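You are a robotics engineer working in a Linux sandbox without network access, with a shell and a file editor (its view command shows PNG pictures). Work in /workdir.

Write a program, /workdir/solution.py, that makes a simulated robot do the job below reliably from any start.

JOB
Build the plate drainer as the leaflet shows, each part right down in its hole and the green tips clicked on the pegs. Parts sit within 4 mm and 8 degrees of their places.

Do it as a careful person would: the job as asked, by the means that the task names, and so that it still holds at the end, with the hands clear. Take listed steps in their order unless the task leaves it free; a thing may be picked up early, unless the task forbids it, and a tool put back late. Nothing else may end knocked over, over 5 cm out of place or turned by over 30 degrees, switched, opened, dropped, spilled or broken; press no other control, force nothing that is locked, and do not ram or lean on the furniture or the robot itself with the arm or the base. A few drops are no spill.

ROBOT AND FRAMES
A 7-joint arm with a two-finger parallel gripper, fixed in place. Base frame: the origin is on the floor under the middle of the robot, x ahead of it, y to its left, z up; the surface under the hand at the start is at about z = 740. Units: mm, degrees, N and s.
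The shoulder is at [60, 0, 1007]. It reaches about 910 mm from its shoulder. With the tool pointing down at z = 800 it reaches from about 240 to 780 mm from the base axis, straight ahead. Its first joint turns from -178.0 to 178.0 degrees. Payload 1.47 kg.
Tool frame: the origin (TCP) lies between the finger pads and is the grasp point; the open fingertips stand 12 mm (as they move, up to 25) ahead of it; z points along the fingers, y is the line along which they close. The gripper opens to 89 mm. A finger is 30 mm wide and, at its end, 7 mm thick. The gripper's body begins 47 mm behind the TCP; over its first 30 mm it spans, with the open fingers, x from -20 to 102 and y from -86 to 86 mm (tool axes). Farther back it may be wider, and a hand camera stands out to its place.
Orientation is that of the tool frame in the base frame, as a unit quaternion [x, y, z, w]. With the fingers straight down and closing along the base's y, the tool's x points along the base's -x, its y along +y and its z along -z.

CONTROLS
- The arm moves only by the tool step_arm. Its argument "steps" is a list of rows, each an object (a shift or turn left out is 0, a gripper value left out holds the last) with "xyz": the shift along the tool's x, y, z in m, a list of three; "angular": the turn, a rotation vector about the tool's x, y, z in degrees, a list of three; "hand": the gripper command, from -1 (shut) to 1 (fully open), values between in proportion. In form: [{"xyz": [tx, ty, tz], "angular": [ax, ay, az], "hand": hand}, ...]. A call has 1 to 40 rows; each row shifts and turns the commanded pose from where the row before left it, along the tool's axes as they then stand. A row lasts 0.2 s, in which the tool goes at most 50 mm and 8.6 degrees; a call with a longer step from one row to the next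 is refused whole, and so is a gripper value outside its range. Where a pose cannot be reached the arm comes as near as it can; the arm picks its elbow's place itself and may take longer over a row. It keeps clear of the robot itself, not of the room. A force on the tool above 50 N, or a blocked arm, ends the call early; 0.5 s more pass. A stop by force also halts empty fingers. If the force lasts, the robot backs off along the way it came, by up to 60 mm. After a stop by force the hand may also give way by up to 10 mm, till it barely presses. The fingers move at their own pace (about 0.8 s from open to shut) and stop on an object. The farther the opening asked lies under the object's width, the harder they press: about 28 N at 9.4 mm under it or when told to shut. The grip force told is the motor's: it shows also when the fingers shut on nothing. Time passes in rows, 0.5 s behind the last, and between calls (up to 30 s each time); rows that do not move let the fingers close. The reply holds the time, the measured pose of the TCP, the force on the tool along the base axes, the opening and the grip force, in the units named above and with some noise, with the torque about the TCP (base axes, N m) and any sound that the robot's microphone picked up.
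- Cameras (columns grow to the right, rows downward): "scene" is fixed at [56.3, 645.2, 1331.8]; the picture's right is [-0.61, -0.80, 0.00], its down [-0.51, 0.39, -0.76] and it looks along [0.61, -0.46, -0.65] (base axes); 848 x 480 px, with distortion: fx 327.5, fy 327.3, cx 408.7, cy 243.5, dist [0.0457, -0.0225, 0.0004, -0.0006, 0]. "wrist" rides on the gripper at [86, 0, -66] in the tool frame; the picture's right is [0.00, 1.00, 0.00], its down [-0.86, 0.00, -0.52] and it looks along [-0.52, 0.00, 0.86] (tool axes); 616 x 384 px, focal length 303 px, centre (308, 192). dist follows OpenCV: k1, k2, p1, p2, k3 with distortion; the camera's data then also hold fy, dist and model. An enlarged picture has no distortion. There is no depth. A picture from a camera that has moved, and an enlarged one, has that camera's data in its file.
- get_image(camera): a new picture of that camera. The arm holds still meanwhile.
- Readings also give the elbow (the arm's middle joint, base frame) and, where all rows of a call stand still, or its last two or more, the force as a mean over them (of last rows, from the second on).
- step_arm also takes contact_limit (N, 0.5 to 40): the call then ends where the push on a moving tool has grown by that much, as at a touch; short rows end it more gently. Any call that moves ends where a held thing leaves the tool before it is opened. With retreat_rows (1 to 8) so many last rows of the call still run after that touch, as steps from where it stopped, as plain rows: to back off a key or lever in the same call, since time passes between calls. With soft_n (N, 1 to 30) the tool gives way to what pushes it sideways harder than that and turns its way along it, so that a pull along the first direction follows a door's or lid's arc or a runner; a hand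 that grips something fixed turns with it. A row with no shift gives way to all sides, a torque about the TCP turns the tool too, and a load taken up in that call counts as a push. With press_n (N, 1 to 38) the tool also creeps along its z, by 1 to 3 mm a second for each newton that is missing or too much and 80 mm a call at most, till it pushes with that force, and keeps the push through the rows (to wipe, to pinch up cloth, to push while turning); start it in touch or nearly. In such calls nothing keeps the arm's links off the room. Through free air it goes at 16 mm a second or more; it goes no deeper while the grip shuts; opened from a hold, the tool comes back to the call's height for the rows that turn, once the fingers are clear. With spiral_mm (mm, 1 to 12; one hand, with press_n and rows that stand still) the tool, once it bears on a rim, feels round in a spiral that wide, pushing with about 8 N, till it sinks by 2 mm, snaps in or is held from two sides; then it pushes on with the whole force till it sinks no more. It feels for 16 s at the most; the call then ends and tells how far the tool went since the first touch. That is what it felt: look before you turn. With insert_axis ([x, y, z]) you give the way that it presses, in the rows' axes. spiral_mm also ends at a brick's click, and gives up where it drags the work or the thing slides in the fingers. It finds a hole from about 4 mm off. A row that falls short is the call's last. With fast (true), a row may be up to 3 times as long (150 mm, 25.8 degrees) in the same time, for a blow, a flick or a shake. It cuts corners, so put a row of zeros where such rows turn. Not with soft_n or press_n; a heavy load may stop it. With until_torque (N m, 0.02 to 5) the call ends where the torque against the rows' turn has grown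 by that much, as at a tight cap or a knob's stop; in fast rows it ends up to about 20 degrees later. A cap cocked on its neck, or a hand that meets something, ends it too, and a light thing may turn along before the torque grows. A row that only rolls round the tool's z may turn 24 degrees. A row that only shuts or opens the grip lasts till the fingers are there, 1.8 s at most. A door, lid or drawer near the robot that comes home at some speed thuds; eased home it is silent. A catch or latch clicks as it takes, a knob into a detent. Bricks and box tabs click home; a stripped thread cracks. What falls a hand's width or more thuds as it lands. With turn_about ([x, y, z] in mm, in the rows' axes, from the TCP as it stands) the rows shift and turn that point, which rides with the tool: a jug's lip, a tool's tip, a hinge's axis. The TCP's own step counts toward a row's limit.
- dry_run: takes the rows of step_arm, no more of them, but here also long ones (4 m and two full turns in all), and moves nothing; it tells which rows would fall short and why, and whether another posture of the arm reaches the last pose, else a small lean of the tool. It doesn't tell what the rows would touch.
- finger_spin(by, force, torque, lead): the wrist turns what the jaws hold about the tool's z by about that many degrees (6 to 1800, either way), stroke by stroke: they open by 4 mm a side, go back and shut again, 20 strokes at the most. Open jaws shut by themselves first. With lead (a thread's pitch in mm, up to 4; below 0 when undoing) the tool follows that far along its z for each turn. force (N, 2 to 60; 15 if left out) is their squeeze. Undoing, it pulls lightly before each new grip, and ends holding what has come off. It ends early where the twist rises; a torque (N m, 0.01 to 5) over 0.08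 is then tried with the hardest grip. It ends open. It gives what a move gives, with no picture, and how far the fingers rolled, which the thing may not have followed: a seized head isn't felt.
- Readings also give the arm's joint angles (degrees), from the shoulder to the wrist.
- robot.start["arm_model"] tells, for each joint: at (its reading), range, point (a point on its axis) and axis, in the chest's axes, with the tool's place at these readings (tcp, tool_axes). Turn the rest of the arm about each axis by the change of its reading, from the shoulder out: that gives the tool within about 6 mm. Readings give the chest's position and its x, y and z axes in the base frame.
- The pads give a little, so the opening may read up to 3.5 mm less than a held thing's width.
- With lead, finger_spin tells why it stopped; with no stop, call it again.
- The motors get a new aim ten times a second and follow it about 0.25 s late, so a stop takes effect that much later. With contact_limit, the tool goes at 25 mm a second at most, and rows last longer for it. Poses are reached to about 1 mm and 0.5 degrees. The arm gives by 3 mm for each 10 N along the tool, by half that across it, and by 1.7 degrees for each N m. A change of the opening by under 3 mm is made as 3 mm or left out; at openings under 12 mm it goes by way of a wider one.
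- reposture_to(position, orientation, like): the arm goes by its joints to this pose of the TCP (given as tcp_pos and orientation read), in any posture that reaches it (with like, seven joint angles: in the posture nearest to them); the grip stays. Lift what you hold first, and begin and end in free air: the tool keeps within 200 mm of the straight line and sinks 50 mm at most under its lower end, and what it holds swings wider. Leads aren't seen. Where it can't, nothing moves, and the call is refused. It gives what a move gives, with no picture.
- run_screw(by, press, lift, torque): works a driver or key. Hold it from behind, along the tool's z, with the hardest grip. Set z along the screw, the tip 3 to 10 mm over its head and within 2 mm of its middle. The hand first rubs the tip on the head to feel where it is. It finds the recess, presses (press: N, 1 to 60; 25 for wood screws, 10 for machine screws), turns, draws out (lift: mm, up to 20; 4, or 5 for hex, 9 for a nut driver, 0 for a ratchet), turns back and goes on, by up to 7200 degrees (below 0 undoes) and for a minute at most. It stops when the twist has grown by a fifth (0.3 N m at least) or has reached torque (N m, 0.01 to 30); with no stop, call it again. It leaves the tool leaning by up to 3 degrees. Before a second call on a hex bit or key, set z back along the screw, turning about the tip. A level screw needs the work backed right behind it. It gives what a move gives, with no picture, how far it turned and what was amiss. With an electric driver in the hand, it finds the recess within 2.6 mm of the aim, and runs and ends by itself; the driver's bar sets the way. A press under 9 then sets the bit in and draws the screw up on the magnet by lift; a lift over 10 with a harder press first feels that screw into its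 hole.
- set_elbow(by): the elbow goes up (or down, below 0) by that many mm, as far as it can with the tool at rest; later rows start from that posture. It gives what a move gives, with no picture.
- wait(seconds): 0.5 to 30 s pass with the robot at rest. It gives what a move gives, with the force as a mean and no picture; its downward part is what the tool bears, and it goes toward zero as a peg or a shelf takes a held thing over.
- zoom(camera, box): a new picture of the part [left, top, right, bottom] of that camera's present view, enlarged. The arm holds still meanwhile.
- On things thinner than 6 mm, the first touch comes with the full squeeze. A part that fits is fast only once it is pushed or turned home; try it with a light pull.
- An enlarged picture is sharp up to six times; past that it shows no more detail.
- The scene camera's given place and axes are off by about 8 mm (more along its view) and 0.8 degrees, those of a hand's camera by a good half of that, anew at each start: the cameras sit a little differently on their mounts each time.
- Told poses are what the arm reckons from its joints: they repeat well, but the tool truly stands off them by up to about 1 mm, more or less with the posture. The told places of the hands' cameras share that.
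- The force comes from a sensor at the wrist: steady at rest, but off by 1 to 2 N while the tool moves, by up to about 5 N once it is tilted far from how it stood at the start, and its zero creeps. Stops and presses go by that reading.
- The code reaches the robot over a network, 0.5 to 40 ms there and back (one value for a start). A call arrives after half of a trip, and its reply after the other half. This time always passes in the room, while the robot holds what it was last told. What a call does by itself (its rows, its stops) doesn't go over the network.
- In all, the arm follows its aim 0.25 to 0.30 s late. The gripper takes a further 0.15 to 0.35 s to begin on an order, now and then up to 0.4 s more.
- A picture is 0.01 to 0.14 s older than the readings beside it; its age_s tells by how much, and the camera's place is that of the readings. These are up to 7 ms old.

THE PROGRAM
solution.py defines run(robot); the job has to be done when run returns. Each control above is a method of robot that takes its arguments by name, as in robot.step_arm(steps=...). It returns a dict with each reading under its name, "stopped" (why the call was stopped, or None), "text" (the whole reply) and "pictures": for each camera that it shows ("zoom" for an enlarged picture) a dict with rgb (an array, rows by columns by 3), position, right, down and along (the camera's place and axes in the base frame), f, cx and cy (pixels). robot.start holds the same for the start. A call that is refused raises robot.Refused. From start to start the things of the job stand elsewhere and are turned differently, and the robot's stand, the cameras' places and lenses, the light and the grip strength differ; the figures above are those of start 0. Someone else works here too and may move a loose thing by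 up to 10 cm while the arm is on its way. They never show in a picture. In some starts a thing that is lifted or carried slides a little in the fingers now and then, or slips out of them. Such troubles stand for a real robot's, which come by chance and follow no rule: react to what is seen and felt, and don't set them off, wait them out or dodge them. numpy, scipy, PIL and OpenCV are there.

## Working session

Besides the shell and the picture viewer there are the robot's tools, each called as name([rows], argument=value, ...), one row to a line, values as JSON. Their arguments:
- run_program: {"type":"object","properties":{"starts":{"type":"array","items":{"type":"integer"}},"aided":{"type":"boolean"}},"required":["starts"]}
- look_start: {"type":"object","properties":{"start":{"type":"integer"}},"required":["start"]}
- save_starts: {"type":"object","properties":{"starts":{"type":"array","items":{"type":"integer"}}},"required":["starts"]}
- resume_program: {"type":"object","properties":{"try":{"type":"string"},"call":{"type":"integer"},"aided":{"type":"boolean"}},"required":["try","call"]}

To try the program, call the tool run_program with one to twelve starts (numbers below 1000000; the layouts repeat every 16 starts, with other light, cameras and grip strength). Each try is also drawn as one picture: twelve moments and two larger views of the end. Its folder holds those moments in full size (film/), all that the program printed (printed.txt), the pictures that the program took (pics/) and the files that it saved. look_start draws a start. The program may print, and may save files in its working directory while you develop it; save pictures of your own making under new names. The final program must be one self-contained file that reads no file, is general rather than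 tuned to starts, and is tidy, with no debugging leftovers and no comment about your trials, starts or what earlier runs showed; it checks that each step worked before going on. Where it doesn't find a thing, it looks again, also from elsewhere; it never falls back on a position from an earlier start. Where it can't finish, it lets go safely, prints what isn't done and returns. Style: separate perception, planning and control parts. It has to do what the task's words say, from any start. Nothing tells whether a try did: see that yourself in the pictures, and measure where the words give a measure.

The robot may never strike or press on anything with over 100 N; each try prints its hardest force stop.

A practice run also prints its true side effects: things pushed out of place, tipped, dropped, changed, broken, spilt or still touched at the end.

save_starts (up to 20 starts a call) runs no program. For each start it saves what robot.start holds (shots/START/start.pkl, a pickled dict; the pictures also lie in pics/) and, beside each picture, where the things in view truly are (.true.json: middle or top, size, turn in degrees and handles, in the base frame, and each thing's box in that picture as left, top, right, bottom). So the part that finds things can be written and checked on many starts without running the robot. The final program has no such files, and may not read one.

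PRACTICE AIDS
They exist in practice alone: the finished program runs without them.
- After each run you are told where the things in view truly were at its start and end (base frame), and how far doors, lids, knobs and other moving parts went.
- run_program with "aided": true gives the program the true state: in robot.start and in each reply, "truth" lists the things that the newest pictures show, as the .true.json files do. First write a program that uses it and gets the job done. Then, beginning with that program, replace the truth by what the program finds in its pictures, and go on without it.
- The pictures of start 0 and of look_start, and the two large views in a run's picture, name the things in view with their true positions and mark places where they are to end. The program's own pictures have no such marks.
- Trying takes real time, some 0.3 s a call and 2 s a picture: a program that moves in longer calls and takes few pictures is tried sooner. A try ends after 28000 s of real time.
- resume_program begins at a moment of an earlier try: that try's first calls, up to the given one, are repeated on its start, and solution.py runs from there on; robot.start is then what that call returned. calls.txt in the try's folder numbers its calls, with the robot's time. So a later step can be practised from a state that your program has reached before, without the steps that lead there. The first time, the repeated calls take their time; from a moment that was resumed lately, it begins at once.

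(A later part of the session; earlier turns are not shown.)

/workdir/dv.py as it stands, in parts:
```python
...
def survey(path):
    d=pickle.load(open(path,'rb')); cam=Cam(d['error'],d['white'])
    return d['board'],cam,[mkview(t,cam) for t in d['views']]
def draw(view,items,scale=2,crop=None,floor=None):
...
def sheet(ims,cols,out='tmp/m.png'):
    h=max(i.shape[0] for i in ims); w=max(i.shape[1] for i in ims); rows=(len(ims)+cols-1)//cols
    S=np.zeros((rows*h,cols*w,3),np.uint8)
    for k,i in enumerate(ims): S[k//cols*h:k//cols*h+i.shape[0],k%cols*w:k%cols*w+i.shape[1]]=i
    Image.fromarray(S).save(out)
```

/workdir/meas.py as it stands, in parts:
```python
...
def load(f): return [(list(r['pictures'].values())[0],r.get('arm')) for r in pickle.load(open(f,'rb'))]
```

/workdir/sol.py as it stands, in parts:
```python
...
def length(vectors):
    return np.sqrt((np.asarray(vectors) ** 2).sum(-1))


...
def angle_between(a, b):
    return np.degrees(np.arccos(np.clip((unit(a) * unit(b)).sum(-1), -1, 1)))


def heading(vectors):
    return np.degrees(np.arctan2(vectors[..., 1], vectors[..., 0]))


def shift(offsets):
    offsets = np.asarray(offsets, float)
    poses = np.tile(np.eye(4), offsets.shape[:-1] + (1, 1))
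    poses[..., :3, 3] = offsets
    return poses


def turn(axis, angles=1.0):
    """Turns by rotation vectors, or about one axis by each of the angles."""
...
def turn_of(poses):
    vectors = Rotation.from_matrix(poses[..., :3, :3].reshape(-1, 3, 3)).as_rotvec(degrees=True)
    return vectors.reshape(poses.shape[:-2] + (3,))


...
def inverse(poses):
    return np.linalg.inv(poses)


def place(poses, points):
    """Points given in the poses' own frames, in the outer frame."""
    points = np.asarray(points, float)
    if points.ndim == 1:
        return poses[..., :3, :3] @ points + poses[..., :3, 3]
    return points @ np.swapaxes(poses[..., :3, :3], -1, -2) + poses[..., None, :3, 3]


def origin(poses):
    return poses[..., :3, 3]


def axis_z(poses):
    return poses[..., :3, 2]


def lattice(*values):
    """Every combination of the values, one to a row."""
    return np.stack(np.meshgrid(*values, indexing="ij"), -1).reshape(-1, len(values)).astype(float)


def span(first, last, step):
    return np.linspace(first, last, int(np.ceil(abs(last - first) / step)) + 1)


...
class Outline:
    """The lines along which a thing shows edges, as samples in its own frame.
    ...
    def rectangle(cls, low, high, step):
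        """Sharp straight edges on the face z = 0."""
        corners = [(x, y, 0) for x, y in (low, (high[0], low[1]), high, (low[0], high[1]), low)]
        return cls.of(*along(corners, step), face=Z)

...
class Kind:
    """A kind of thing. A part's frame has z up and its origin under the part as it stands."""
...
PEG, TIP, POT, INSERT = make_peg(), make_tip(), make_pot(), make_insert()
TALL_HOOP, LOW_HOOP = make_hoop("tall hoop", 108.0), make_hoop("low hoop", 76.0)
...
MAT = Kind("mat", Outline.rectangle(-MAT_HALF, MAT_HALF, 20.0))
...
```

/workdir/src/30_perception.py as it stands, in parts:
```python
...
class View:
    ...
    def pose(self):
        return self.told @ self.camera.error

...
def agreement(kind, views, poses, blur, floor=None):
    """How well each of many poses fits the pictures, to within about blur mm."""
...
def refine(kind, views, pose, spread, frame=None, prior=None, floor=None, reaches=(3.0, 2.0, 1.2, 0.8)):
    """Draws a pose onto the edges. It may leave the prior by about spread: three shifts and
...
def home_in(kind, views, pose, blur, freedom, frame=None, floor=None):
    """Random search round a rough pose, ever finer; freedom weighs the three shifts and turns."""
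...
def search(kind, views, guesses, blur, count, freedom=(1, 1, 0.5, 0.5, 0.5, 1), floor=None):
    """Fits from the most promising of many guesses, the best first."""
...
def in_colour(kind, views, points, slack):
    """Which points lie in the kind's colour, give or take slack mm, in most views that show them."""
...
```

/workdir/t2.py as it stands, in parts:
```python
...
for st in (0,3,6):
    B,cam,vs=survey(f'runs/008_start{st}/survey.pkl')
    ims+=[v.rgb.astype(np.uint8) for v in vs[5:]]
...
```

View /workdir/tmp/m.png

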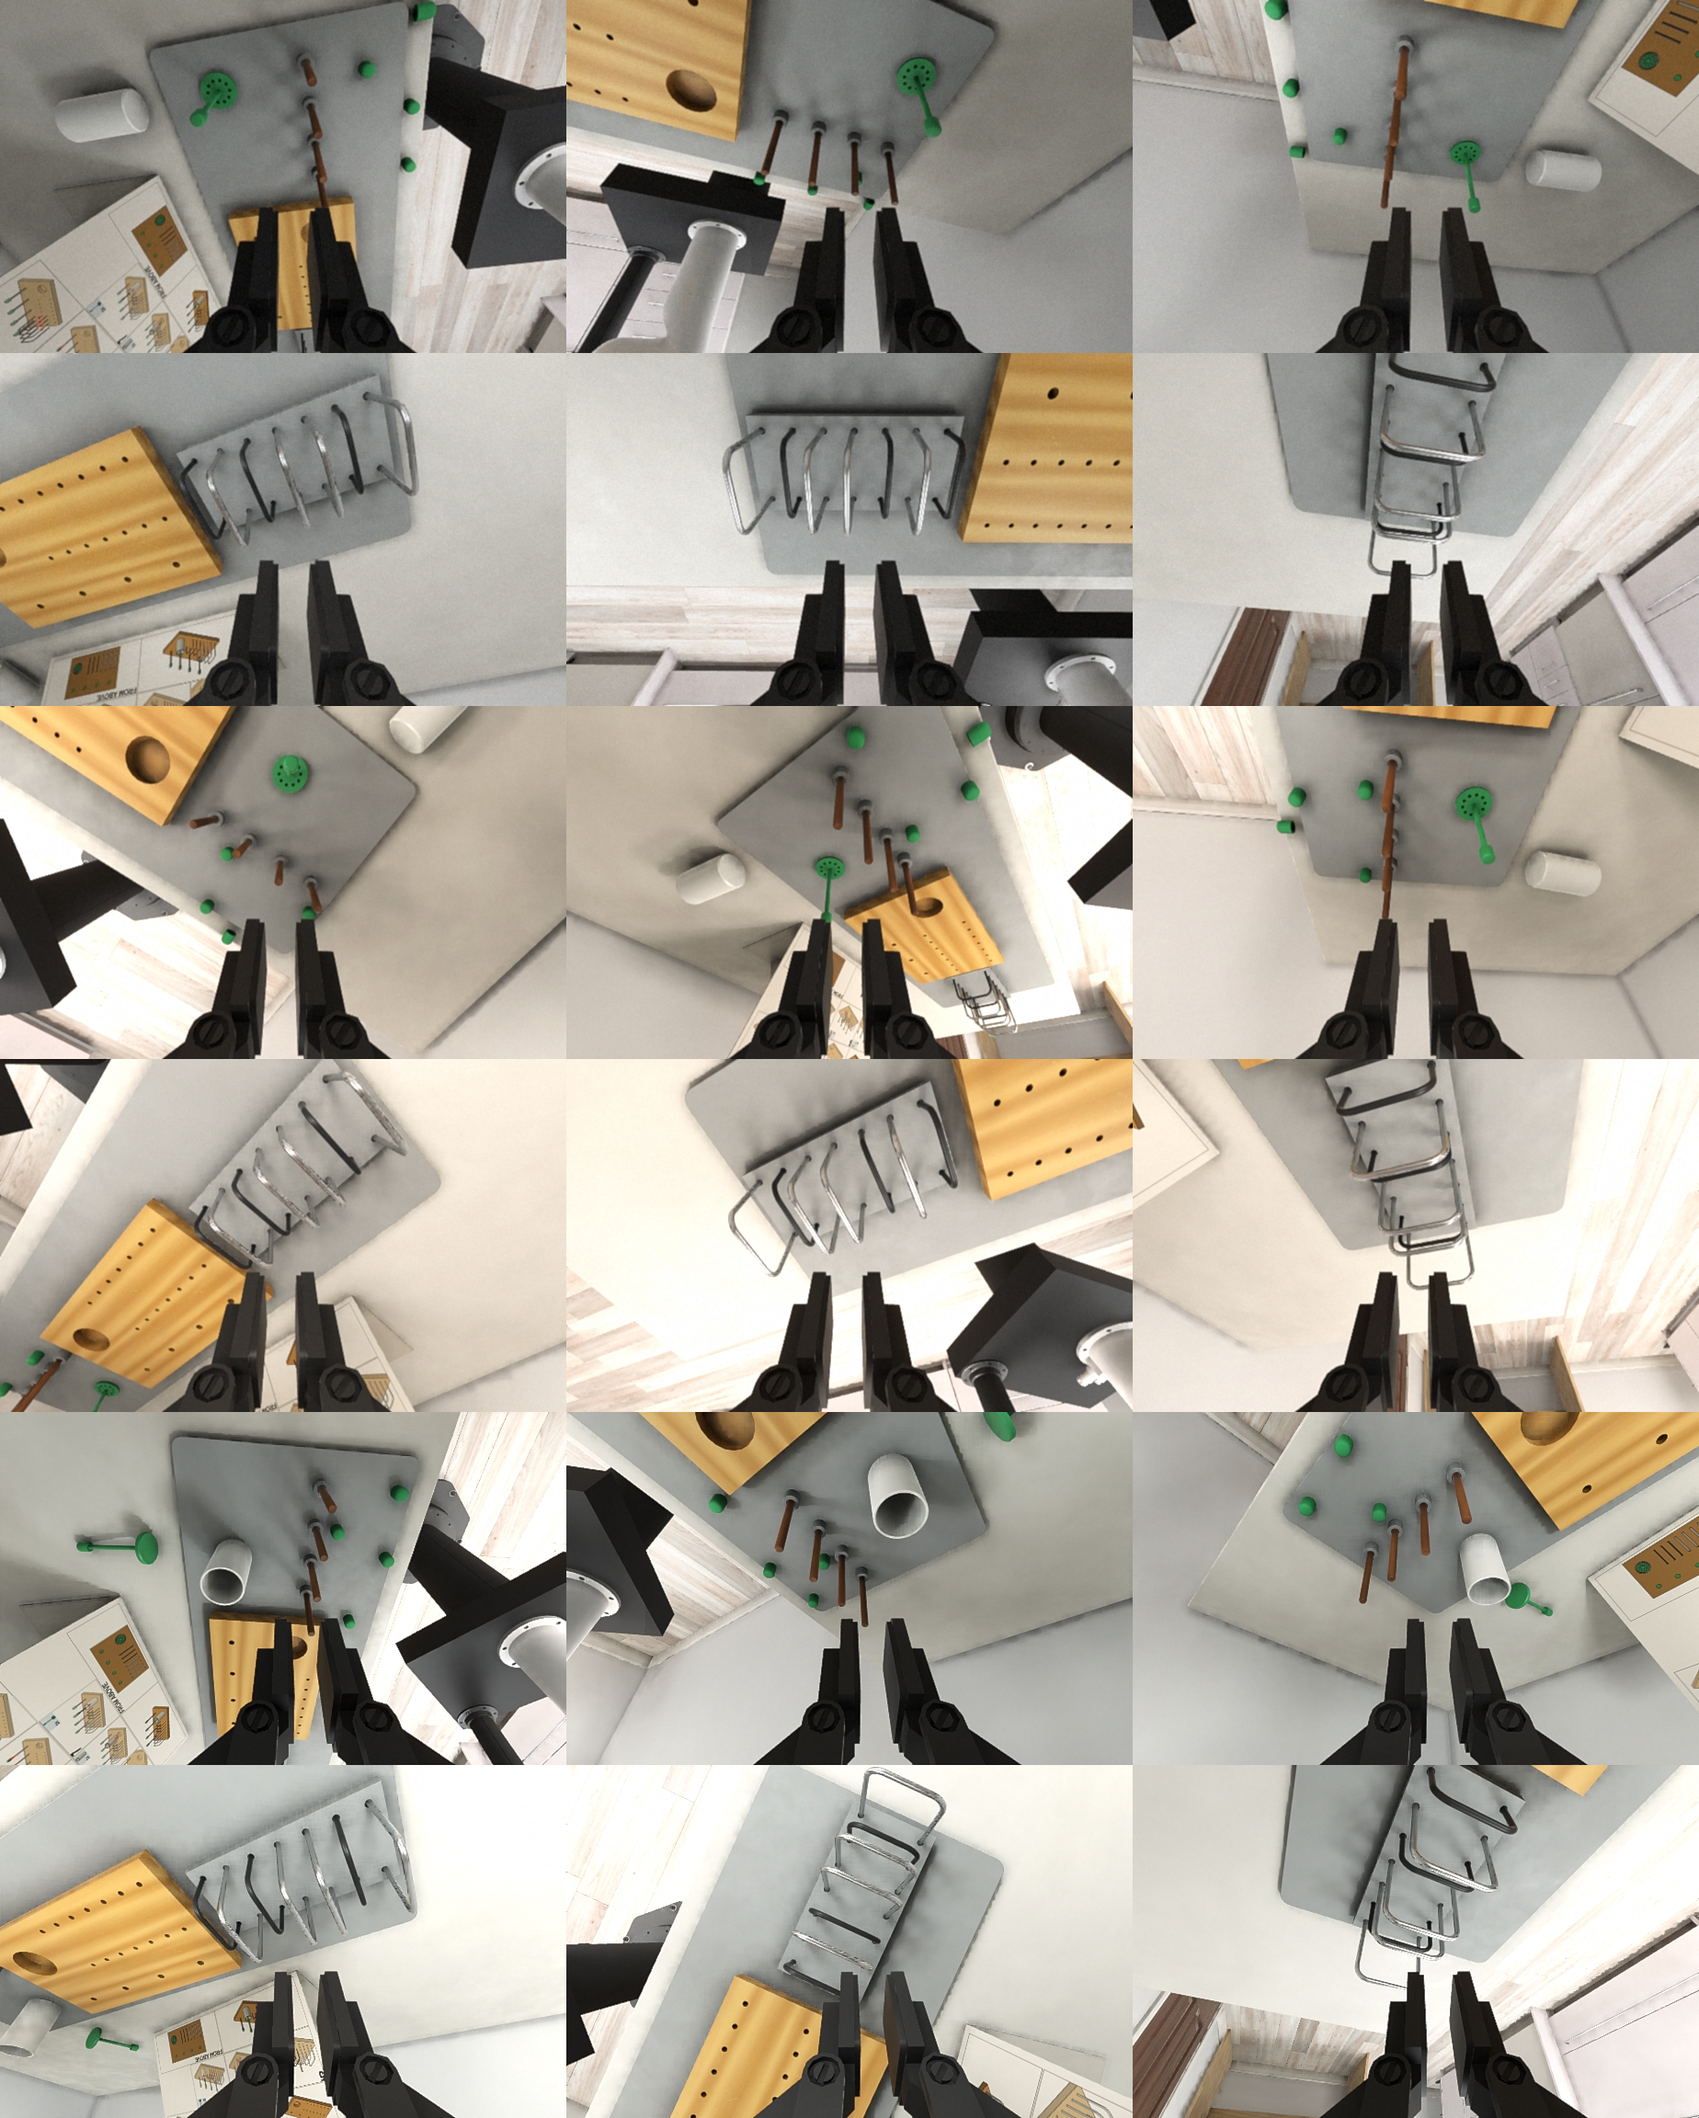

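```bash
cd /workdir && cat >> dv.py <<'EOF'
NAMES={'cutlery pot':'pot','pot drain insert':'insert','peg tip':'tip','glass peg':'peg','tall plate hoop':'tall hoop','low saucer hoop':'low hoop'}
def truth(st):
    t=json.load(open(glob.glob(f'shots/{st%16}/pics/*scene.true.json')[0]))
    t=t.get('things',t) if isinstance(t,dict) else t
    return [(NAMES[x['name']],np.array(x['centre']),x['tilt'],x['yaw']) for x in t if x['name'] in NAMES]
def nearest(st,kind,pose):
    m=place(pose,kind.middle); c=[(length(x[1]-m),m-x[1],x[2]) for x in truth(st) if x[0]==kind.name]
    return min(c,key=lambda a:a[0])[1:] if c else None
EOF
cat > t3.py <<'EOF'
from dv import *
def spots_in(B,lo,hi,step,levels):
    return place(B,lattice(span(lo[0],hi[0],step),span(lo[1],hi[1],step),levels))
def poses(kind,spots,stance,yaws):
    return (shift(spots)[:,None]@turn(Z,yaws)@stance).reshape(-1,4,4)
for st in map(int,sys.argv[2:]):
    B,cam,vs=survey(f'runs/008_start{st}/survey.pkl'); V=vs[5:8]
    kind={'peg':PEG,'tip':TIP,'pot':POT,'insert':INSERT,'tall':TALL_HOOP,'low':LOW_HOOP}[sys.argv[1]]
    t=time.time()
    if kind.colour:
        sp=spots_in(B,(-240,-520),(330,-100),5,(-36,-26))
        g=poses(kind,sp,kind.standing,[0])
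        marks={PEG:(35,70,105),TIP:(10,),INSERT:(2,108)}[kind]
        pts=[(0,0,m) for m in marks]
        g=g[in_colour(kind,V,place(g,pts),3).all(1)]
        sp=sp[in_colour(kind,V,sp+origin(kind.lying@shift(kind.middle)),4)]
        h=poses(kind,sp,kind.lying,np.arange(0,360,15))
        h=h[in_colour(kind,V,place(h,pts),5).all(1)] if len(h) else h
        g=np.concatenate([g,h]); blur=3
    elif kind is POT:
        sp=spots_in(B,(-240,-520),(330,-100),12,(-31,))
        g=np.concatenate([poses(kind,sp,kind.standing,[0]),poses(kind,sp,kind.lying,np.arange(0,360,15))]); blur=6
    else:
        V=vs[8:11]
        sp=spots_in(B,(-80,170),(80,470),5,(-26,))
        g=poses(kind,sp,kind.standing,heading(B[:3,0])+np.array([0])); blur=3
    t1=time.time()
    fits=search(kind,V,g,blur,{PEG:7,TIP:10,POT:4,INSERT:4}.get(kind,7),floor=B[2,3]-10 if kind in(PEG,TALL_HOOP,LOW_HOOP) else None)
    print(st,len(g),'t',round(t1-t,1),round(time.time()-t1,1))
    for f in fits:
        d=nearest(st,kind,f.pose)
        print('   q %.2f v%d a %.2f tilt %5.1f'%(f.quality,f.views,agreement(kind,V,f.pose[None],1.0)[0],angle_between(axis_z(f.pose),Z)),place(inverse(B)@f.pose,kind.middle).round(),d[0].round(1),d[1])
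EOF
for k in peg tip insert pot; do echo $k; python3 t3.py $k 0 6; done
```

```text
peg
0 42 t 0.1 0.6
   q 0.63 v3 a 0.10 tilt   0.3 [ -55. -281.   24.] [ 0.6  0.7 -6.5] 0
   q 0.62 v3 a 0.10 tilt   0.3 [ -55. -281.   24.] [ 0.6  0.7 -6.3] 0
   q 0.58 v3 a 0.08 tilt   0.1 [ -55. -225.   25.] [ 0.8  0.5 -5.4] 0
   q 0.57 v3 a 0.08 tilt   0.0 [ -55. -225.   28.] [ 0.7  0.5 -2.7] 0
   q 0.24 v1 a 0.11 tilt   4.4 [ -54. -243.   23.] [  2.1 -17.7  -7.4] 0
   q 0.22 v1 a 0.11 tilt   1.5 [ -54. -244.   33.] [  1.5 -18.7   2. ] 0
   q 0.16 v1 a 0.10 tilt   9.7 [ -55. -267.   31.] [ 1.1 14.6 -0.1] 0
6 35 t 0.0 0.6
   q 0.72 v2 a 0.08 tilt   0.1 [ -55. -394.   29.] [-0.6  0.5  0.3] 0
   q 0.72 v3 a 0.10 tilt   0.4 [ -55. -281.   30.] [-1.7  1.4  0.9] 0
   q 0.69 v2 a 0.08 tilt   0.1 [ -55. -394.   21.] [-0.6  0.5 -8.1] 0
   q 0.65 v2 a 0.11 tilt   0.4 [ -55. -337.   34.] [-0.5  0.4  5.4] 0
   q 0.61 v3 a 0.11 tilt   0.3 [ -55. -224.   23.] [-1.5  1.1 -5.6] 0
   q 0.60 v2 a 0.10 tilt   0.3 [ -55. -224.   30.] [-1.5  1.1  1.5] 0
   q 0.52 v2 a 0.14 tilt   3.3 [ -57. -340.   22.] [ 0.  -3.  -7.2] 0
tip
0 14952 t 0.1 2.5
   q 0.84 v3 a 0.49 tilt  90.6 [-204. -425.  -28.] [-71.7 -53.4 -12.3] 0
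   q 0.82 v3 a 0.50 tilt  91.1 [-205. -425.  -28.] [-71.7 -53.3 -12.3] 0
   q 0.80 v3 a 0.49 tilt  88.3 [-202. -425.  -28.] [-69.7 -53.5 -12.4] 0
   q 0.80 v3 a 0.47 tilt  91.0 [-203. -425.  -28.] [-69.8 -53.5 -12.5] 0
   q 0.79 v3 a 0.48 tilt  90.3 [-203. -425.  -28.] [-69.8 -53.4 -12.5] 0
   q 0.76 v3 a 0.35 tilt   2.4 [-198. -212.  -26.] [ 0.5  0.3 -0.3] 0
   q 0.76 v3 a 0.42 tilt   3.9 [-196. -308.  -26.] [ 0.4  0.2 -0.6] 0
   q 0.70 v3 a 0.42 tilt  36.2 [-205. -424.  -29.] [-72.5 -52.9 -13.3] 0
   q 0.59 v2 a 0.41 tilt  85.9 [-205. -426.  -28.] [-72.4 -54.8 -13. ] 0
   q 0.45 v1 a 0.32 tilt  68.1 [-197. -309.  -29.] [-0.4 -0.  -3.8] 0
6 17141 t 0.0 2.3
   q 0.94 v2 a 0.49 tilt   0.5 [-138. -170.  -16.] [-1.8  1.2  1. ] 0
   q 0.93 v3 a 0.58 tilt   0.7 [-173. -294.  -16.] [-2.   0.9  0.9] 0
   q 0.90 v3 a 0.61 tilt   0.7 [-164. -394.  -17.] [-11.2 -95.    0.2] 0
   q 0.84 v3 a 0.57 tilt   0.9 [ -88. -332.  -17.] [-1.4  1.5  0.2] 0
   q 0.60 v3 a 0.37 tilt  87.8 [-173. -294.  -18.] [-1.8  0.6 -0.4] 0
   q 0.60 v3 a 0.41 tilt  79.0 [-163. -394.  -18.] [-10.4 -95.1  -0.3] 0
   q 0.58 v3 a 0.41 tilt  78.0 [-163. -394.  -18.] [-10.4 -95.2  -0.4] 0
   q 0.54 v2 a 0.44 tilt  95.3 [ -90. -331.  -17.] [-3.3  1.6  0.1] 0
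   q 0.50 v2 a 0.41 tilt  83.7 [-173. -295.  -18.] [-1.6  0.6 -1.2] 0
   q 0.44 v2 a 0.39 tilt  85.1 [-165. -393.  -20.] [-12.3 -95.7  -2.7] 0
insert
0 70 t 0.1 0.6
   q 0.69 v3 a 0.51 tilt   0.3 [  65. -375.   35.] [0.6 0.3 2. ] 0
   q 0.68 v3 a 0.50 tilt   0.4 [  65. -375.   34.] [0.7 0.3 1.1] 0
   q 0.68 v3 a 0.49 tilt   0.3 [  65. -375.   34.] [0.7 0.4 1.5] 0
   q 0.63 v3 a 0.48 tilt   0.6 [  65. -375.   33.] [0.8 0.3 0.1] 0
6 153 t 0.1 0.5
   q 0.75 v2 a 0.47 tilt  99.0 [ 249. -281.  -21.] [-0.5  2.9  0.9] 98
   q 0.75 v2 a 0.47 tilt  99.0 [ 249. -281.  -21.] [-0.5  2.9  1. ] 98
   q 0.74 v2 a 0.47 tilt  99.0 [ 249. -281.  -21.] [-0.5  2.9  0.9] 98
   q 0.74 v2 a 0.47 tilt  99.0 [ 249. -281.  -21.] [-0.5  2.9  0.9] 98
pot
0 44100 t 0.0 5.7
   q 0.86 v2 a 0.50 tilt  90.6 [ 226. -373.   -7.] [0.8 0.1 1. ] 90
   q 0.78 v2 a 0.52 tilt  90.7 [ 227. -372.   -7.] [1.4 0.2 1.2] 90
   q 0.48 v0 a 0.27 tilt  91.9 [  79. -123.    2.] [-146.4  249.4   10.8] 90
   q 0.43 v1 a 0.32 tilt  95.4 [  80. -125.    2.] [-145.1  247.9    9.9] 90
6 44100 t 0.0 5.1
   q 0.83 v3 a 0.66 tilt   0.2 [  66. -277.   19.] [-1.5  2.3  0.7] 0
   q 0.58 v1 a 0.40 tilt  91.3 [ -34. -122.   -5.] [-181.5   40.7  -23.7] 0
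   q 0.57 v1 a 0.41 tilt  89.6 [ -33. -121.   -5.] [-181.9   41.5  -23.5] 0
   q 0.47 v1 a 0.39 tilt  88.4 [ -34. -122.   -4.] [-181.9   40.9  -23.1] 0
```

```bash
cd /workdir && cat > t4.py <<'EOF'
from dv import *
LEAF=Kind('leaflet',Outline.rectangle((-210,0),(210,297),15.0))
ims=[]
for st in range(8):
    B,cam,vs=survey(f'runs/008_start{st}/survey.pkl')
    g=lattice(span(130,260,8),span(-120,150,8),span(-24,24,3),(22,))
    G=B@shift(np.c_[g[:,:2],np.full(len(g),-36)])@turn(Z,g[:,2]-90)@turn(X,90-g[:,3])
    t=time.time(); sc=agreement(LEAF,vs,G,6); k=sc.argmax()
    p=home_in(LEAF,vs,G[k],6,(1,1,.3,1,1,1)); f=refine(LEAF,vs,p,(10,10,3,3,3,3),reaches=(8,5,3,2))
    q=inverse(B)@f.pose
    print(st,round(time.time()-t,1),g[k],round(sc[k],2),'q %.2f'%f.quality,origin(q),heading(q[:3,0])+90,90-angle_between(q[:3,2],Z))
    if st<3: ims+=[draw(v,[(LEAF,f.pose,(255,0,0))],1) for v in (vs[0],vs[1],vs[4])]
sheet(ims,3)
EOF
python3 t4.py
```

```text
0 4.8 [214.12 -48.53   0.    22.  ] 0.76 q 0.94 [205.27 -47.97 -30.54] 0.18152711764085439 29.639758987172954
1 5.6 [214.12 -24.71 -12.    22.  ] 0.72 q 0.91 [211.7  -19.9  -30.08] -13.158366104521008 30.118753079713073
2 5.4 [206.47  15.    -9.    22.  ] 0.72 q 0.91 [201.82  15.84 -31.02] -8.09192883214881 29.77124919063155
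3 5.6 [214.12  30.88   0.    22.  ] 0.73 q 0.96 [209.4   30.36 -31.1 ] -1.191378343638263 29.633780710861018
4 4.7 [221.76 -48.53  -6.    22.  ] 0.74 q 0.95 [218.07 -47.48 -30.9 ] -6.563044586027175 29.43419083196069
5 5.6 [221.76  86.47  -9.    22.  ] 0.73 q 0.95 [218.73  84.3  -30.85] -8.824572523648442 29.843873248985318
6 5.5 [229.41  22.94  12.    22.  ] 0.73 q 0.83 [226.2   24.04 -30.45] 10.752432035131704 29.939007268679177
7 6.4 [183.53 -80.29   3.    22.  ] 0.72 q 0.93 [172.52 -82.   -30.1 ] 2.9937728287184058 29.93429885006033
```

View /workdir/tmp/m.png

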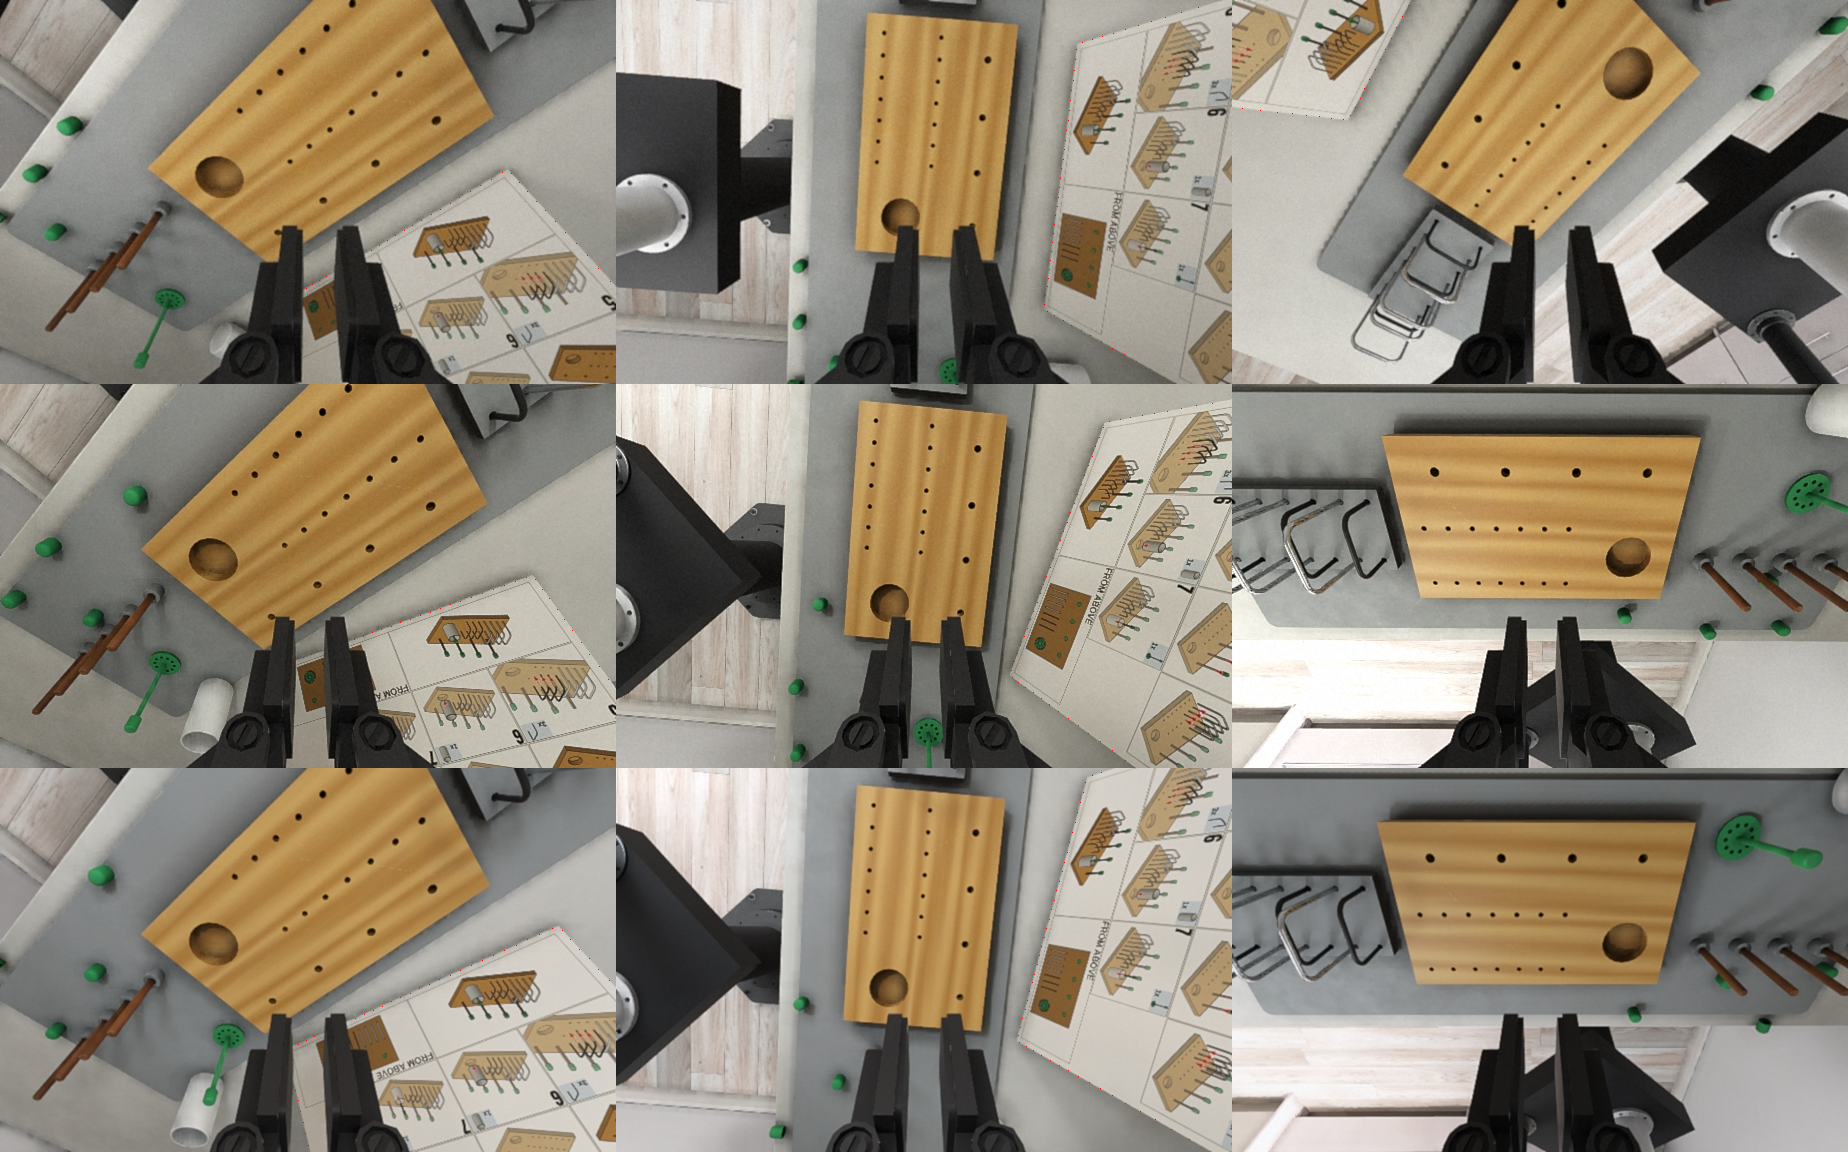

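```bash
cd /workdir && cat > t5.py <<'EOF'
from dv import *
ims=[]
for st in range(8):
    B,cam,vs=survey(f'runs/008_start{st}/survey.pkl'); V=vs[8:11]
    g=lattice(span(-60,20,8),span(-40,50,10),(0,))
    G=B@shift(np.c_[g[:,:2],np.full(len(g),-26)])@turn(Z,g[:,2])
    sc=agreement(MAT,vs,G,6); k=sc.argmax()
    p=home_in(MAT,vs,G[k],6,(1,1,0,0,0,1)); f=refine(MAT,vs,p,(10,10,.3,.01,.01,3),reaches=(12,8,5,3,2))
    q=inverse(B)@f.pose; print(st,'mat q %.2f'%f.quality,origin(q),heading(q[:3,0]))
    items=[(MAT,f.pose,(0,0,255))]
    out=[]
    for name,c,tilt,yaw in truth(st):
        if 'hoop' in name:
            kind=TALL_HOOP if 'tall' in name else LOW_HOOP
            cb=place(inverse(B),c); 
            p=B@shift((-10,cb[1],cb[2]))@turn(X,-tilt)@shift(-kind.middle)
            p=home_in(kind,V,p,2,(1,1,.5,1,.2,.3),floor=B[2,3]-10)
            f=refine(kind,V,p,(5,5,3,5,1,2),floor=B[2,3]-10); q=inverse(B)@f.pose
            out.append((name[0],round(f.quality,2),round(agreement(kind,V,f.pose[None],1.0,B[2,3]-10)[0],2),origin(q).round(1).tolist(),turn_of(q).round(1).tolist()))
            items.append((kind,f.pose,(255,0,0)))
    if st in(0,3):
        for o in out: print(*o)
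        ims+=[draw(v,items,3,(place(B,(-10,310,30)),330),None) for v in V]
sheet(ims,3)
EOF
python3 t5.py
```

```text
0 mat q 0.67 [-19.47 -10.16 -26.5 ] -0.03984218305533022
t 0.75 0.57 [-9.1, 409.5, -26.8] [-4.0, -0.4, -0.2]
t 0.63 0.5 [-8.7, 343.0, -32.2] [-4.2, -0.6, -0.0]
t 0.7 0.52 [-9.0, 310.9, -26.3] [-3.5, -0.3, -0.2]
t 0.73 0.51 [-9.2, 244.5, -26.3] [-3.9, -0.3, -0.3]
l 0.73 0.59 [-9.6, 377.4, -28.2] [0.3, 0.0, 0.2]
l 0.73 0.61 [-9.8, 277.7, -27.2] [-0.2, 0.0, -0.0]
l 0.68 0.58 [-9.8, 211.8, -27.2] [-0.0, 0.2, 0.1]
1 mat q 0.63 [-19.93 -11.15 -26.4 ] -0.05998829681730178
2 mat q 0.63 [-20.44 -15.9  -26.8 ] -0.0021108736950562297
3 mat q 0.69 [-19.71  -9.76 -26.57] 0.02465442523302905
t 0.73 0.58 [-10.0, 410.1, -26.6] [-3.7, -0.2, -0.2]
t 0.67 0.53 [-9.1, 344.0, -26.9] [-3.6, -0.6, 0.0]
t 0.69 0.49 [-9.7, 310.6, -26.5] [-3.9, -0.2, -0.3]
t 0.7 0.53 [-9.5, 245.7, -26.3] [-3.3, -0.5, -0.6]
l 0.72 0.61 [-10.4, 376.6, -27.5] [-0.4, 0.4, -0.0]
l 0.75 0.65 [-10.4, 278.0, -28.3] [0.1, 0.3, -0.0]
l 0.8 0.62 [-10.1, 211.5, -28.1] [-0.4, 0.1, 0.1]
4 mat q 0.72 [-20.14  -9.88 -26.9 ] -0.06277385172217496
5 mat q 0.67 [-19.86  -9.86 -26.35] -0.1253512842350859
6 mat q 0.58 [-19.24  -8.09 -26.  ] -0.18661093670075346
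7 mat q 0.74 [-20.06  -9.58 -26.93] 0.02733147588761492
```

View /workdir/tmp/m.png

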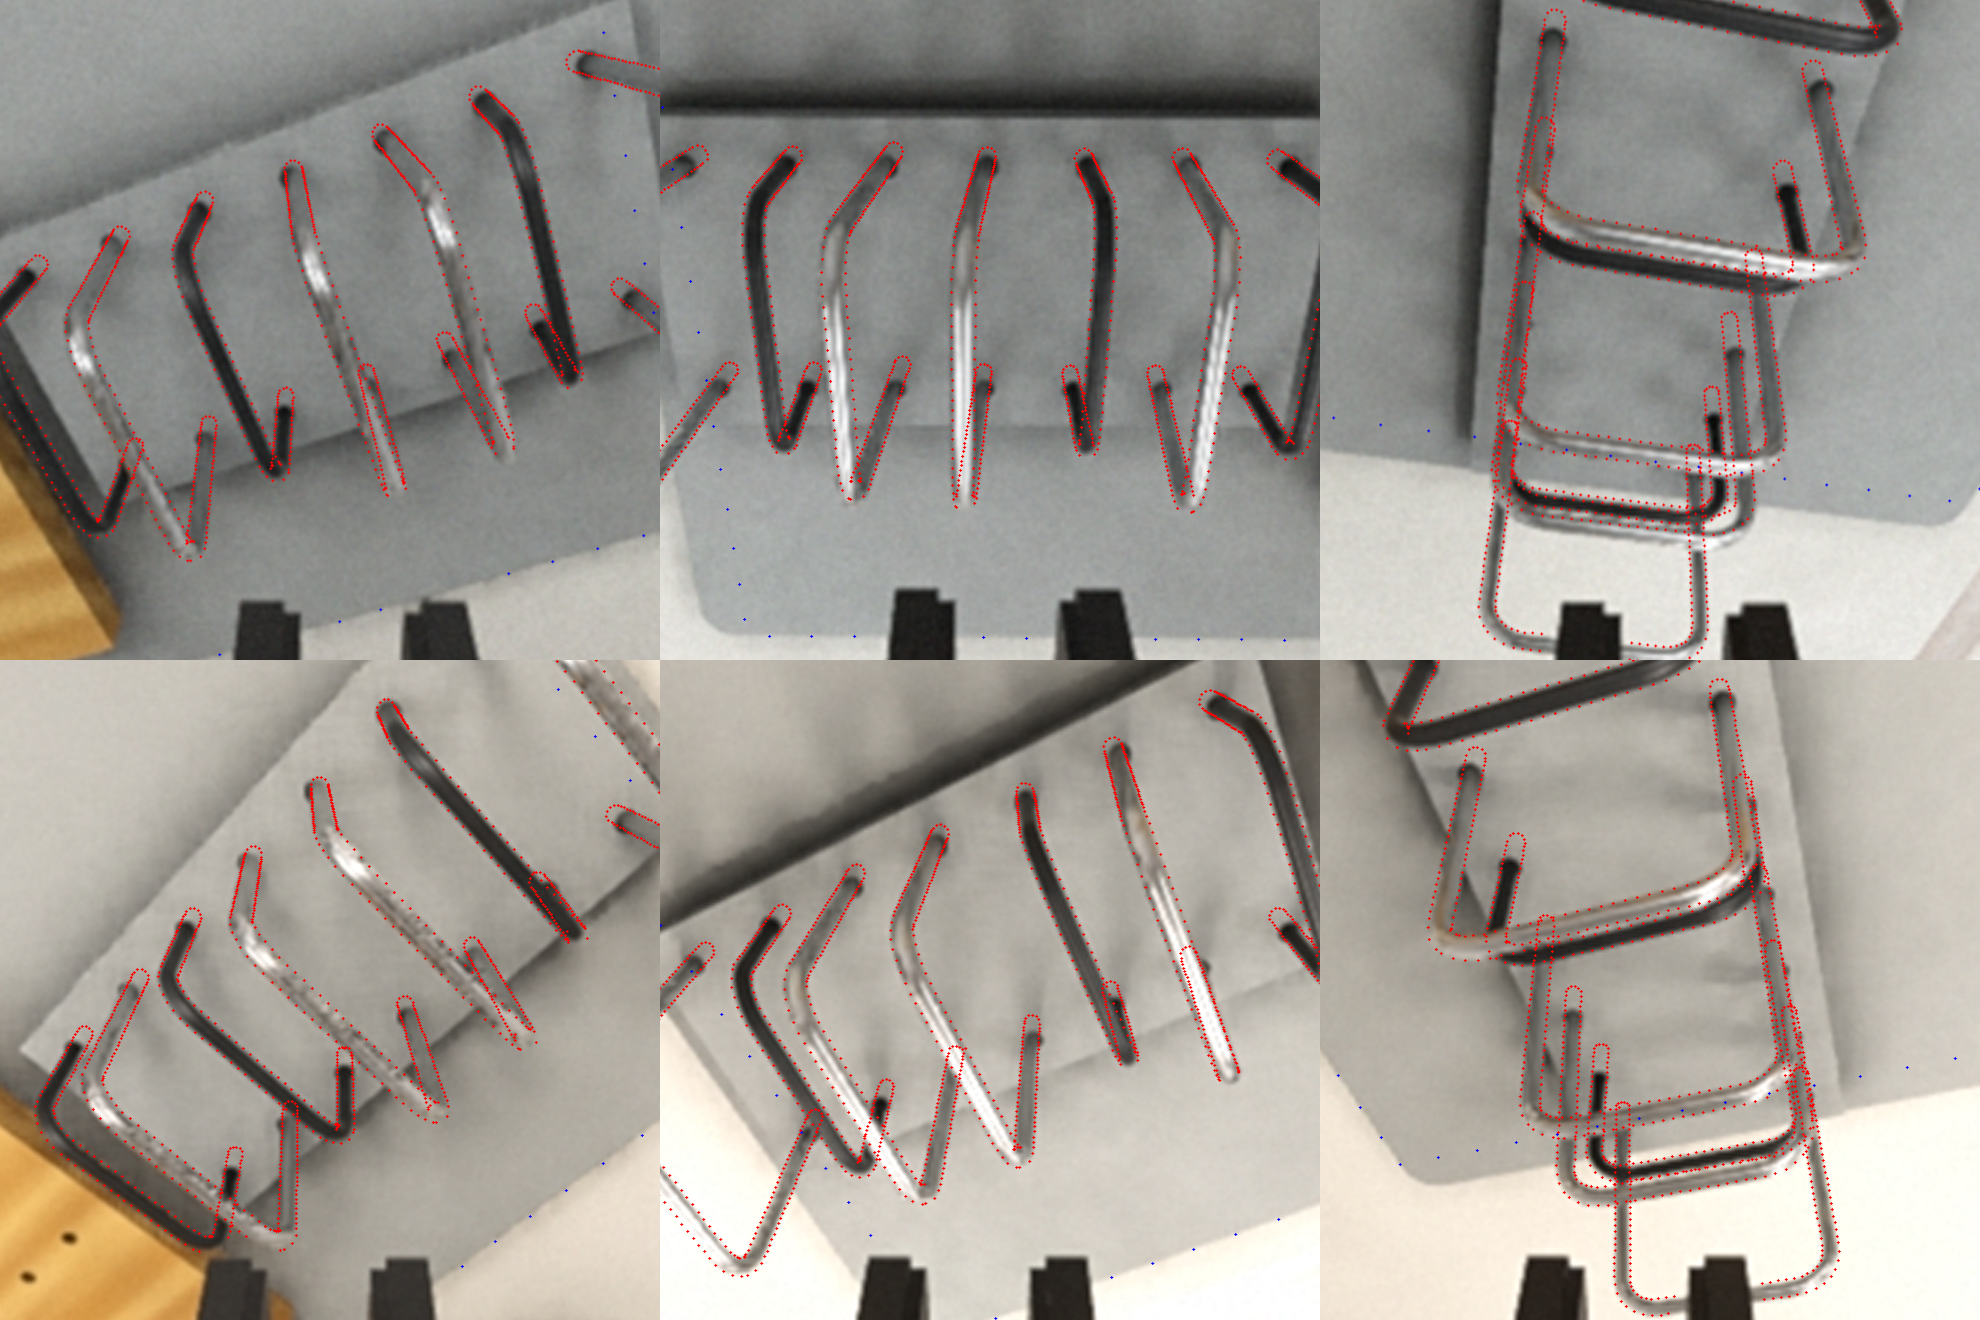

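```bash
cd /workdir && ls runs/004_start0 runs/005_start0 | head -30; python3 - <<'EOF'
import pickle,glob
for f in sorted(glob.glob('runs/00[45]_start0/log.pkl')):
    L=pickle.load(open(f,'rb'))
    for e in L:
        try:
            n,k,r=e
        except Exception: print(type(e),e.keys() if hasattr(e,'keys') else len(e)); break
        if any(x in k for x in('contact_limit','press_n')):
            print({a:b for a,b in k.items() if a!='steps'},len(k['steps']),k['steps'][0]); print(r['text'][:700]); print([x for x in r.keys()]); print()
EOF
tail -20 runs/004_start0/printed.txt | cut -c1-400
```

```text
runs/004_start0:
calls.txt
film
film.png
log.pkl
pics
printed.txt
solution.py

runs/005_start0:
calls.txt
film
film.png
pics
printed.txt
solution.py
<class 'dict'> dict_keys(['stopped', 'text', '3.05 times; it has an f, cx and cy of its own', 'pictures', 'arm'])
joints allow a turn about the tool's z of: [160.0, -220.0]
chest position: [0.1, 0.2, 1007.1]
chest axes: [[1.0, 0.0, 0.0], [0.0, 1.0, 0.0], [0.0, 0.0, 1.0]]
stopped in row 4: the force on the tool changed by as much as was asked; the commanded pose now lies on the row's line, as far along as the tool got
t: 49.1
tcp_pos: [572.5, 25.5, 870.9]
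orientation: [1.0, -0.005, 0.003, -0.001]
wrist_force: [-1.8, -0.1, 8.2]
mean force: [-0.28, -0.37, 7.31]
torque: [-0.01, 0.12, 0.02]
width: 9.6
gripper_force: 27.8
joint angles: [121.9, -33.9, -110.8, 113.5, -37.4, 58.8, 29.3]
elbow: [196.1, -126.2, 1239.8]
joints allow a turn about the tool's z of: [160.0, -220.0]
the tool went since the first touch: [2.6, 0.6, -1.6]
chest position: [-0.1, 0.2, 1007.1]
chest axes: [[1.0, 0.0, 0.0002], [0.0, 1.0, 0.0], [-0.0002, 0.0, 1.0]]
hand 30 29.6 0.1 50.7 [572.4, 25.4, 870.9]
51.8 [566.8, 24.2, 946.3] None [115.0, -28.6, -101.4, 108.9, -30.4, 68.1, 23.9] []
```

```bash
cd /workdir && python3 - <<'EOF'
import pickle,glob
L=pickle.load(open('runs/004_start0/log.pkl','rb'))
for i,e in enumerate(L): print(i,[k for k in e.keys()][:4],list(e['pictures'].keys()) if 'pictures' in e else '', e.get('arm',{}).get('tcp_pos') if isinstance(e.get('arm'),dict) else type(e.get('arm')), e['arm'].get('width') if isinstance(e.get('arm'),dict) else '')
EOF
grep -v "^chest\|^elbow\|^joint\|^orient\|^torque" runs/004_start0/printed.txt | tail -40 | cut -c1-250; cat lib0.py; sed -n '/^def run/,$p' runs/004_start0/solution.py | cut -c1-200
```

```text
0 ['stopped', 'text', '3.05 times; it has an f, cx and cy of its own', 'pictures'] ['zoom'] [379.6, 380.4, 1120.2] 88.8
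1 ['stopped', 'text', '3.05 times; it has an f, cx and cy of its own', 'pictures'] ['zoom'] [379.6, 380.4, 1120.1] 30.0
2 ['stopped', 'text', '3.05 times; it has an f, cx and cy of its own', 'pictures'] ['zoom'] [379.6, 380.3, 1120.1] 6.0
3 ['stopped', 'text', '3.05 times; it has an f, cx and cy of its own', 'pictures'] ['zoom'] [379.9, 380.3, 1119.8] 6.0
4 ['stopped', 'text', '3.05 times; it has an f, cx and cy of its own', 'pictures'] ['zoom'] [379.9, 380.3, 1119.8] 88.0
5 ['stopped', 'text', 'taken', 'pictures'] ['wrist'] [444.7, -80.6, 950.3] 29.6
6 ['stopped', 'text', 'taken', 'pictures'] ['wrist'] [443.9, -79.8, 864.7] 29.6
7 ['stopped', 'text', 'taken', 'pictures'] ['wrist'] [444.3, -79.8, 864.9] 10.0
8 ['stopped', 'text', '1.51 times; it has an f, cx and cy of its own', 'pictures'] ['zoom'] [445.7, -79.9, 949.9] 10.0
9 ['stopped', 'text', 'taken', 'pictures'] ['wrist'] [568.2, 24.9, 897.4] 10.0
10 ['stopped', 'text', '1.51 times; it has an f, cx and cy of its own', 'pictures'] ['zoom'] [568.2, 24.9, 897.4] 10.0
11 ['stopped', 'text', 'taken', 'pictures'] ['wrist'] [568.4, 24.1, 890.2] 10.0
12 ['stopped', 'text', 'taken', 'pictures'] ['wrist'] [572.5, 25.5, 870.9] 9.6
13 ['stopped', 'text', 'taken', 'pictures'] ['wrist'] [572.4, 25.4, 870.9] 29.6
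14 ['stopped', 'text', 'taken', 'pictures'] ['wrist'] [566.8, 24.2, 946.3] 29.6
hand 88 88.8 0.1 2.8 [379.6, 380.4, 1120.2]
hand 30 30.0 0.1 4.2 [379.6, 380.4, 1120.1]
hand 6 6.0 0.1 5.7 [379.6, 380.3, 1120.1]
8.8 [379.9, 380.3, 1119.8] None [93.1, 7.1, -47.2, 85.8, 5.3, 89.5, -3.6] []
hand 88 88.0 0.0 10.6 [379.9, 380.3, 1119.8]
11.4 [379.9, 380.3, 1119.8] None [93.0, 7.1, -47.1, 85.8, 5.3, 89.5, -3.7] []
12.2 [379.8, 378.9, 1120.9] None [93.3, 6.2, -47.0, 86.6, 4.7, 88.8, -3.9] []
13.0 [380.7, 379.8, 1119.6] None [93.1, 7.1, -47.0, 85.9, 4.8, 89.4, -4.0] []
[380.6, 379.8, 1119.9] [0.905, 0.425, 0.001, 0.003]
[380.5, 379.8, 1119.9] [0.905, 0.425, 0.001, 0.003]
[380.6, 379.8, 1119.9] [0.905, 0.425, 0.001, 0.003]
hand 30 29.6 0.1 17.0 [380.6, 379.8, 1119.9]
20.6 [442.6, -79.0, 949.1] None [63.1, -37.2, -64.6, 132.1, -35.4, 70.1, 17.7] []
22.2 [444.7, -80.6, 950.3] None [63.0, -37.0, -64.5, 132.0, -35.6, 69.9, 17.6] []
23.3 [443.9, -79.8, 864.7] None [70.6, -32.7, -79.5, 139.0, -40.1, 55.4, 18.9] []
hand 0 10.0 27.5 25.1 [444.3, -79.8, 864.9]
26.1 [445.7, -79.9, 949.9] None [63.6, -36.8, -65.1, 131.6, -35.1, 70.0, 17.2] []
t: 26.1
tcp_pos: [445.7, -79.9, 949.9]
wrist_force: [-0.4, 0.0, 0.1]
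width: 10.0
gripper_force: 27.9
27.6 [568.3, 24.6, 950.3] None [116.2, -26.6, -103.2, 108.3, -28.0, 67.9, 22.9] []
28.6 [567.5, 25.7, 896.3] None [119.7, -30.1, -108.3, 113.1, -33.3, 61.0, 26.3] []
29.4 [568.2, 24.9, 897.4] None [119.7, -30.2, -108.3, 112.8, -33.2, 61.3, 26.1] []
t: 30.7
tcp_pos: [568.4, 24.1, 890.2]
wrist_force: [-0.2, -0.2, 0.0]
width: 10.0
gripper_force: 27.8
stopped in row 4: the force on the tool changed by as much as was asked; the commanded pose now lies on the row's line, as far along as the tool got
t: 49.1
tcp_pos: [572.5, 25.5, 870.9]
wrist_force: [-1.8, -0.1, 8.2]
mean force: [-0.28, -0.37, 7.31]
width: 9.6
gripper_force: 27.8
the tool went since the first touch: [2.6, 0.6, -1.6]
hand 30 29.6 0.1 50.7 [572.4, 25.4, 870.9]
51.8 [566.8, 24.2, 946.3] None [115.0, -28.6, -101.4, 108.9, -30.4, 68.1, 23.9] []
import numpy as np
from scipy.spatial.transform import Rotation as Rot
def pose(r):
    return np.array(r['tcp_pos'],float), Rot.from_quat(r['orientation']).as_matrix()
def down(yaw):
    # tool x (camera side) points along yaw
    c,s=np.cos(np.radians(yaw)),np.sin(np.radians(yaw))
    x=np.array([c,s,0.]); z=np.array([0,0,-1.]); return np.column_stack([x,np.cross(z,x),z])
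def rows_to(p0,R0,p1,R1,mm=45,deg=8):
    rv=Rot.from_matrix(R0.T@R1).as_rotvec(degrees=True)
    n=int(max(1,np.ceil(np.linalg.norm(p1-p0)/mm),np.ceil(np.linalg.norm(rv)/deg)))
    rows=[];R=R0
    for i in range(n):
        rows.append({'xyz':list(map(float,R.T@(p1-p0)/n/1000)),'angular':list(map(float,rv/n))})
        R=R@Rot.from_rotvec(rv/n,degrees=True).as_matrix()
    return rows
class Arm:
    def __init__(s,robot): s.robot=robot; s.r=robot.start
    def go(s,p,R,**k):
        p0,R0=pose(s.r)
        s.r=s.robot.step_arm(steps=rows_to(p0,R0,np.array(p,float),R),**k)
        print(s.r['t'],s.r['tcp_pos'],s.r['stopped'],s.r['joint angles'],list(s.r['pictures']) if 'pictures' in s.r else None)
        return s.r
def run(robot):
    a=Arm(robot); log=[]
    def pic(box=None,camera='wrist'):
        r=robot.get_image(camera=camera) if box is None else robot.zoom(camera=camera,box=box)
        r['arm']=a.r; log.append(r); return r
    def hand(w):
        a.r=robot.step_arm(steps=[{'hand':w/44.4-1}]); print('hand',w,a.r['width'],a.r['gripper_force'],a.r['t'],a.r['tcp_pos'])
    sc=robot.start['pictures']['scene']
    P=np.array([380,380,1120.]); q=P+[0,0,50]-sc['position']; u=sc['cx']+sc['f']*q@sc['right']/(q@sc['along']); v=sc['cy']+sc['f']*q@sc['down']/(q@sc['along'])
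    box=[int(u-140),int(max(0,v-80)),int(u+140),int(max(0,v-80))+160]
    a.go(P,down(140))
    for w in (88,30,6):
        hand(w); pic(box,'scene')
    a.go(P,down(50)); pic(box,'scene'); hand(88); pic(box,'scene')
    for i in range(3): a.go(P,down(50))
    for i in range(3):
        a.r=robot.step_arm(steps=[{}]); print(a.r['tcp_pos'],a.r['orientation'])
    hand(30)
    a.go([445,-80,950],down(0)); a.go([445,-80,950],down(0)); pic()
    a.go([445,-80,865],down(0)); pic(); hand(0); pic()
    a.go([445,-80,950],down(0)); print(a.r['text']); pic([208,130,408,384])
    a.go([568,25,950],down(0)); a.go([568,25,897],down(0));a.go([568,25,897],down(0)); pic(); pic([208,130,408,384])
    a.r=robot.step_arm(steps=[{'xyz':[0,0,0.005]}]*8,contact_limit=6); print(a.r['text'])
    pic()
    a.r=robot.step_arm(steps=[{}]*3,press_n=10,spiral_mm=3); print(a.r['text'])
    pic(); hand(30); pic()
    a.go([568,25,950],down(0)); pic()
    pickle.dump(log,open('log.pkl','wb'))
```

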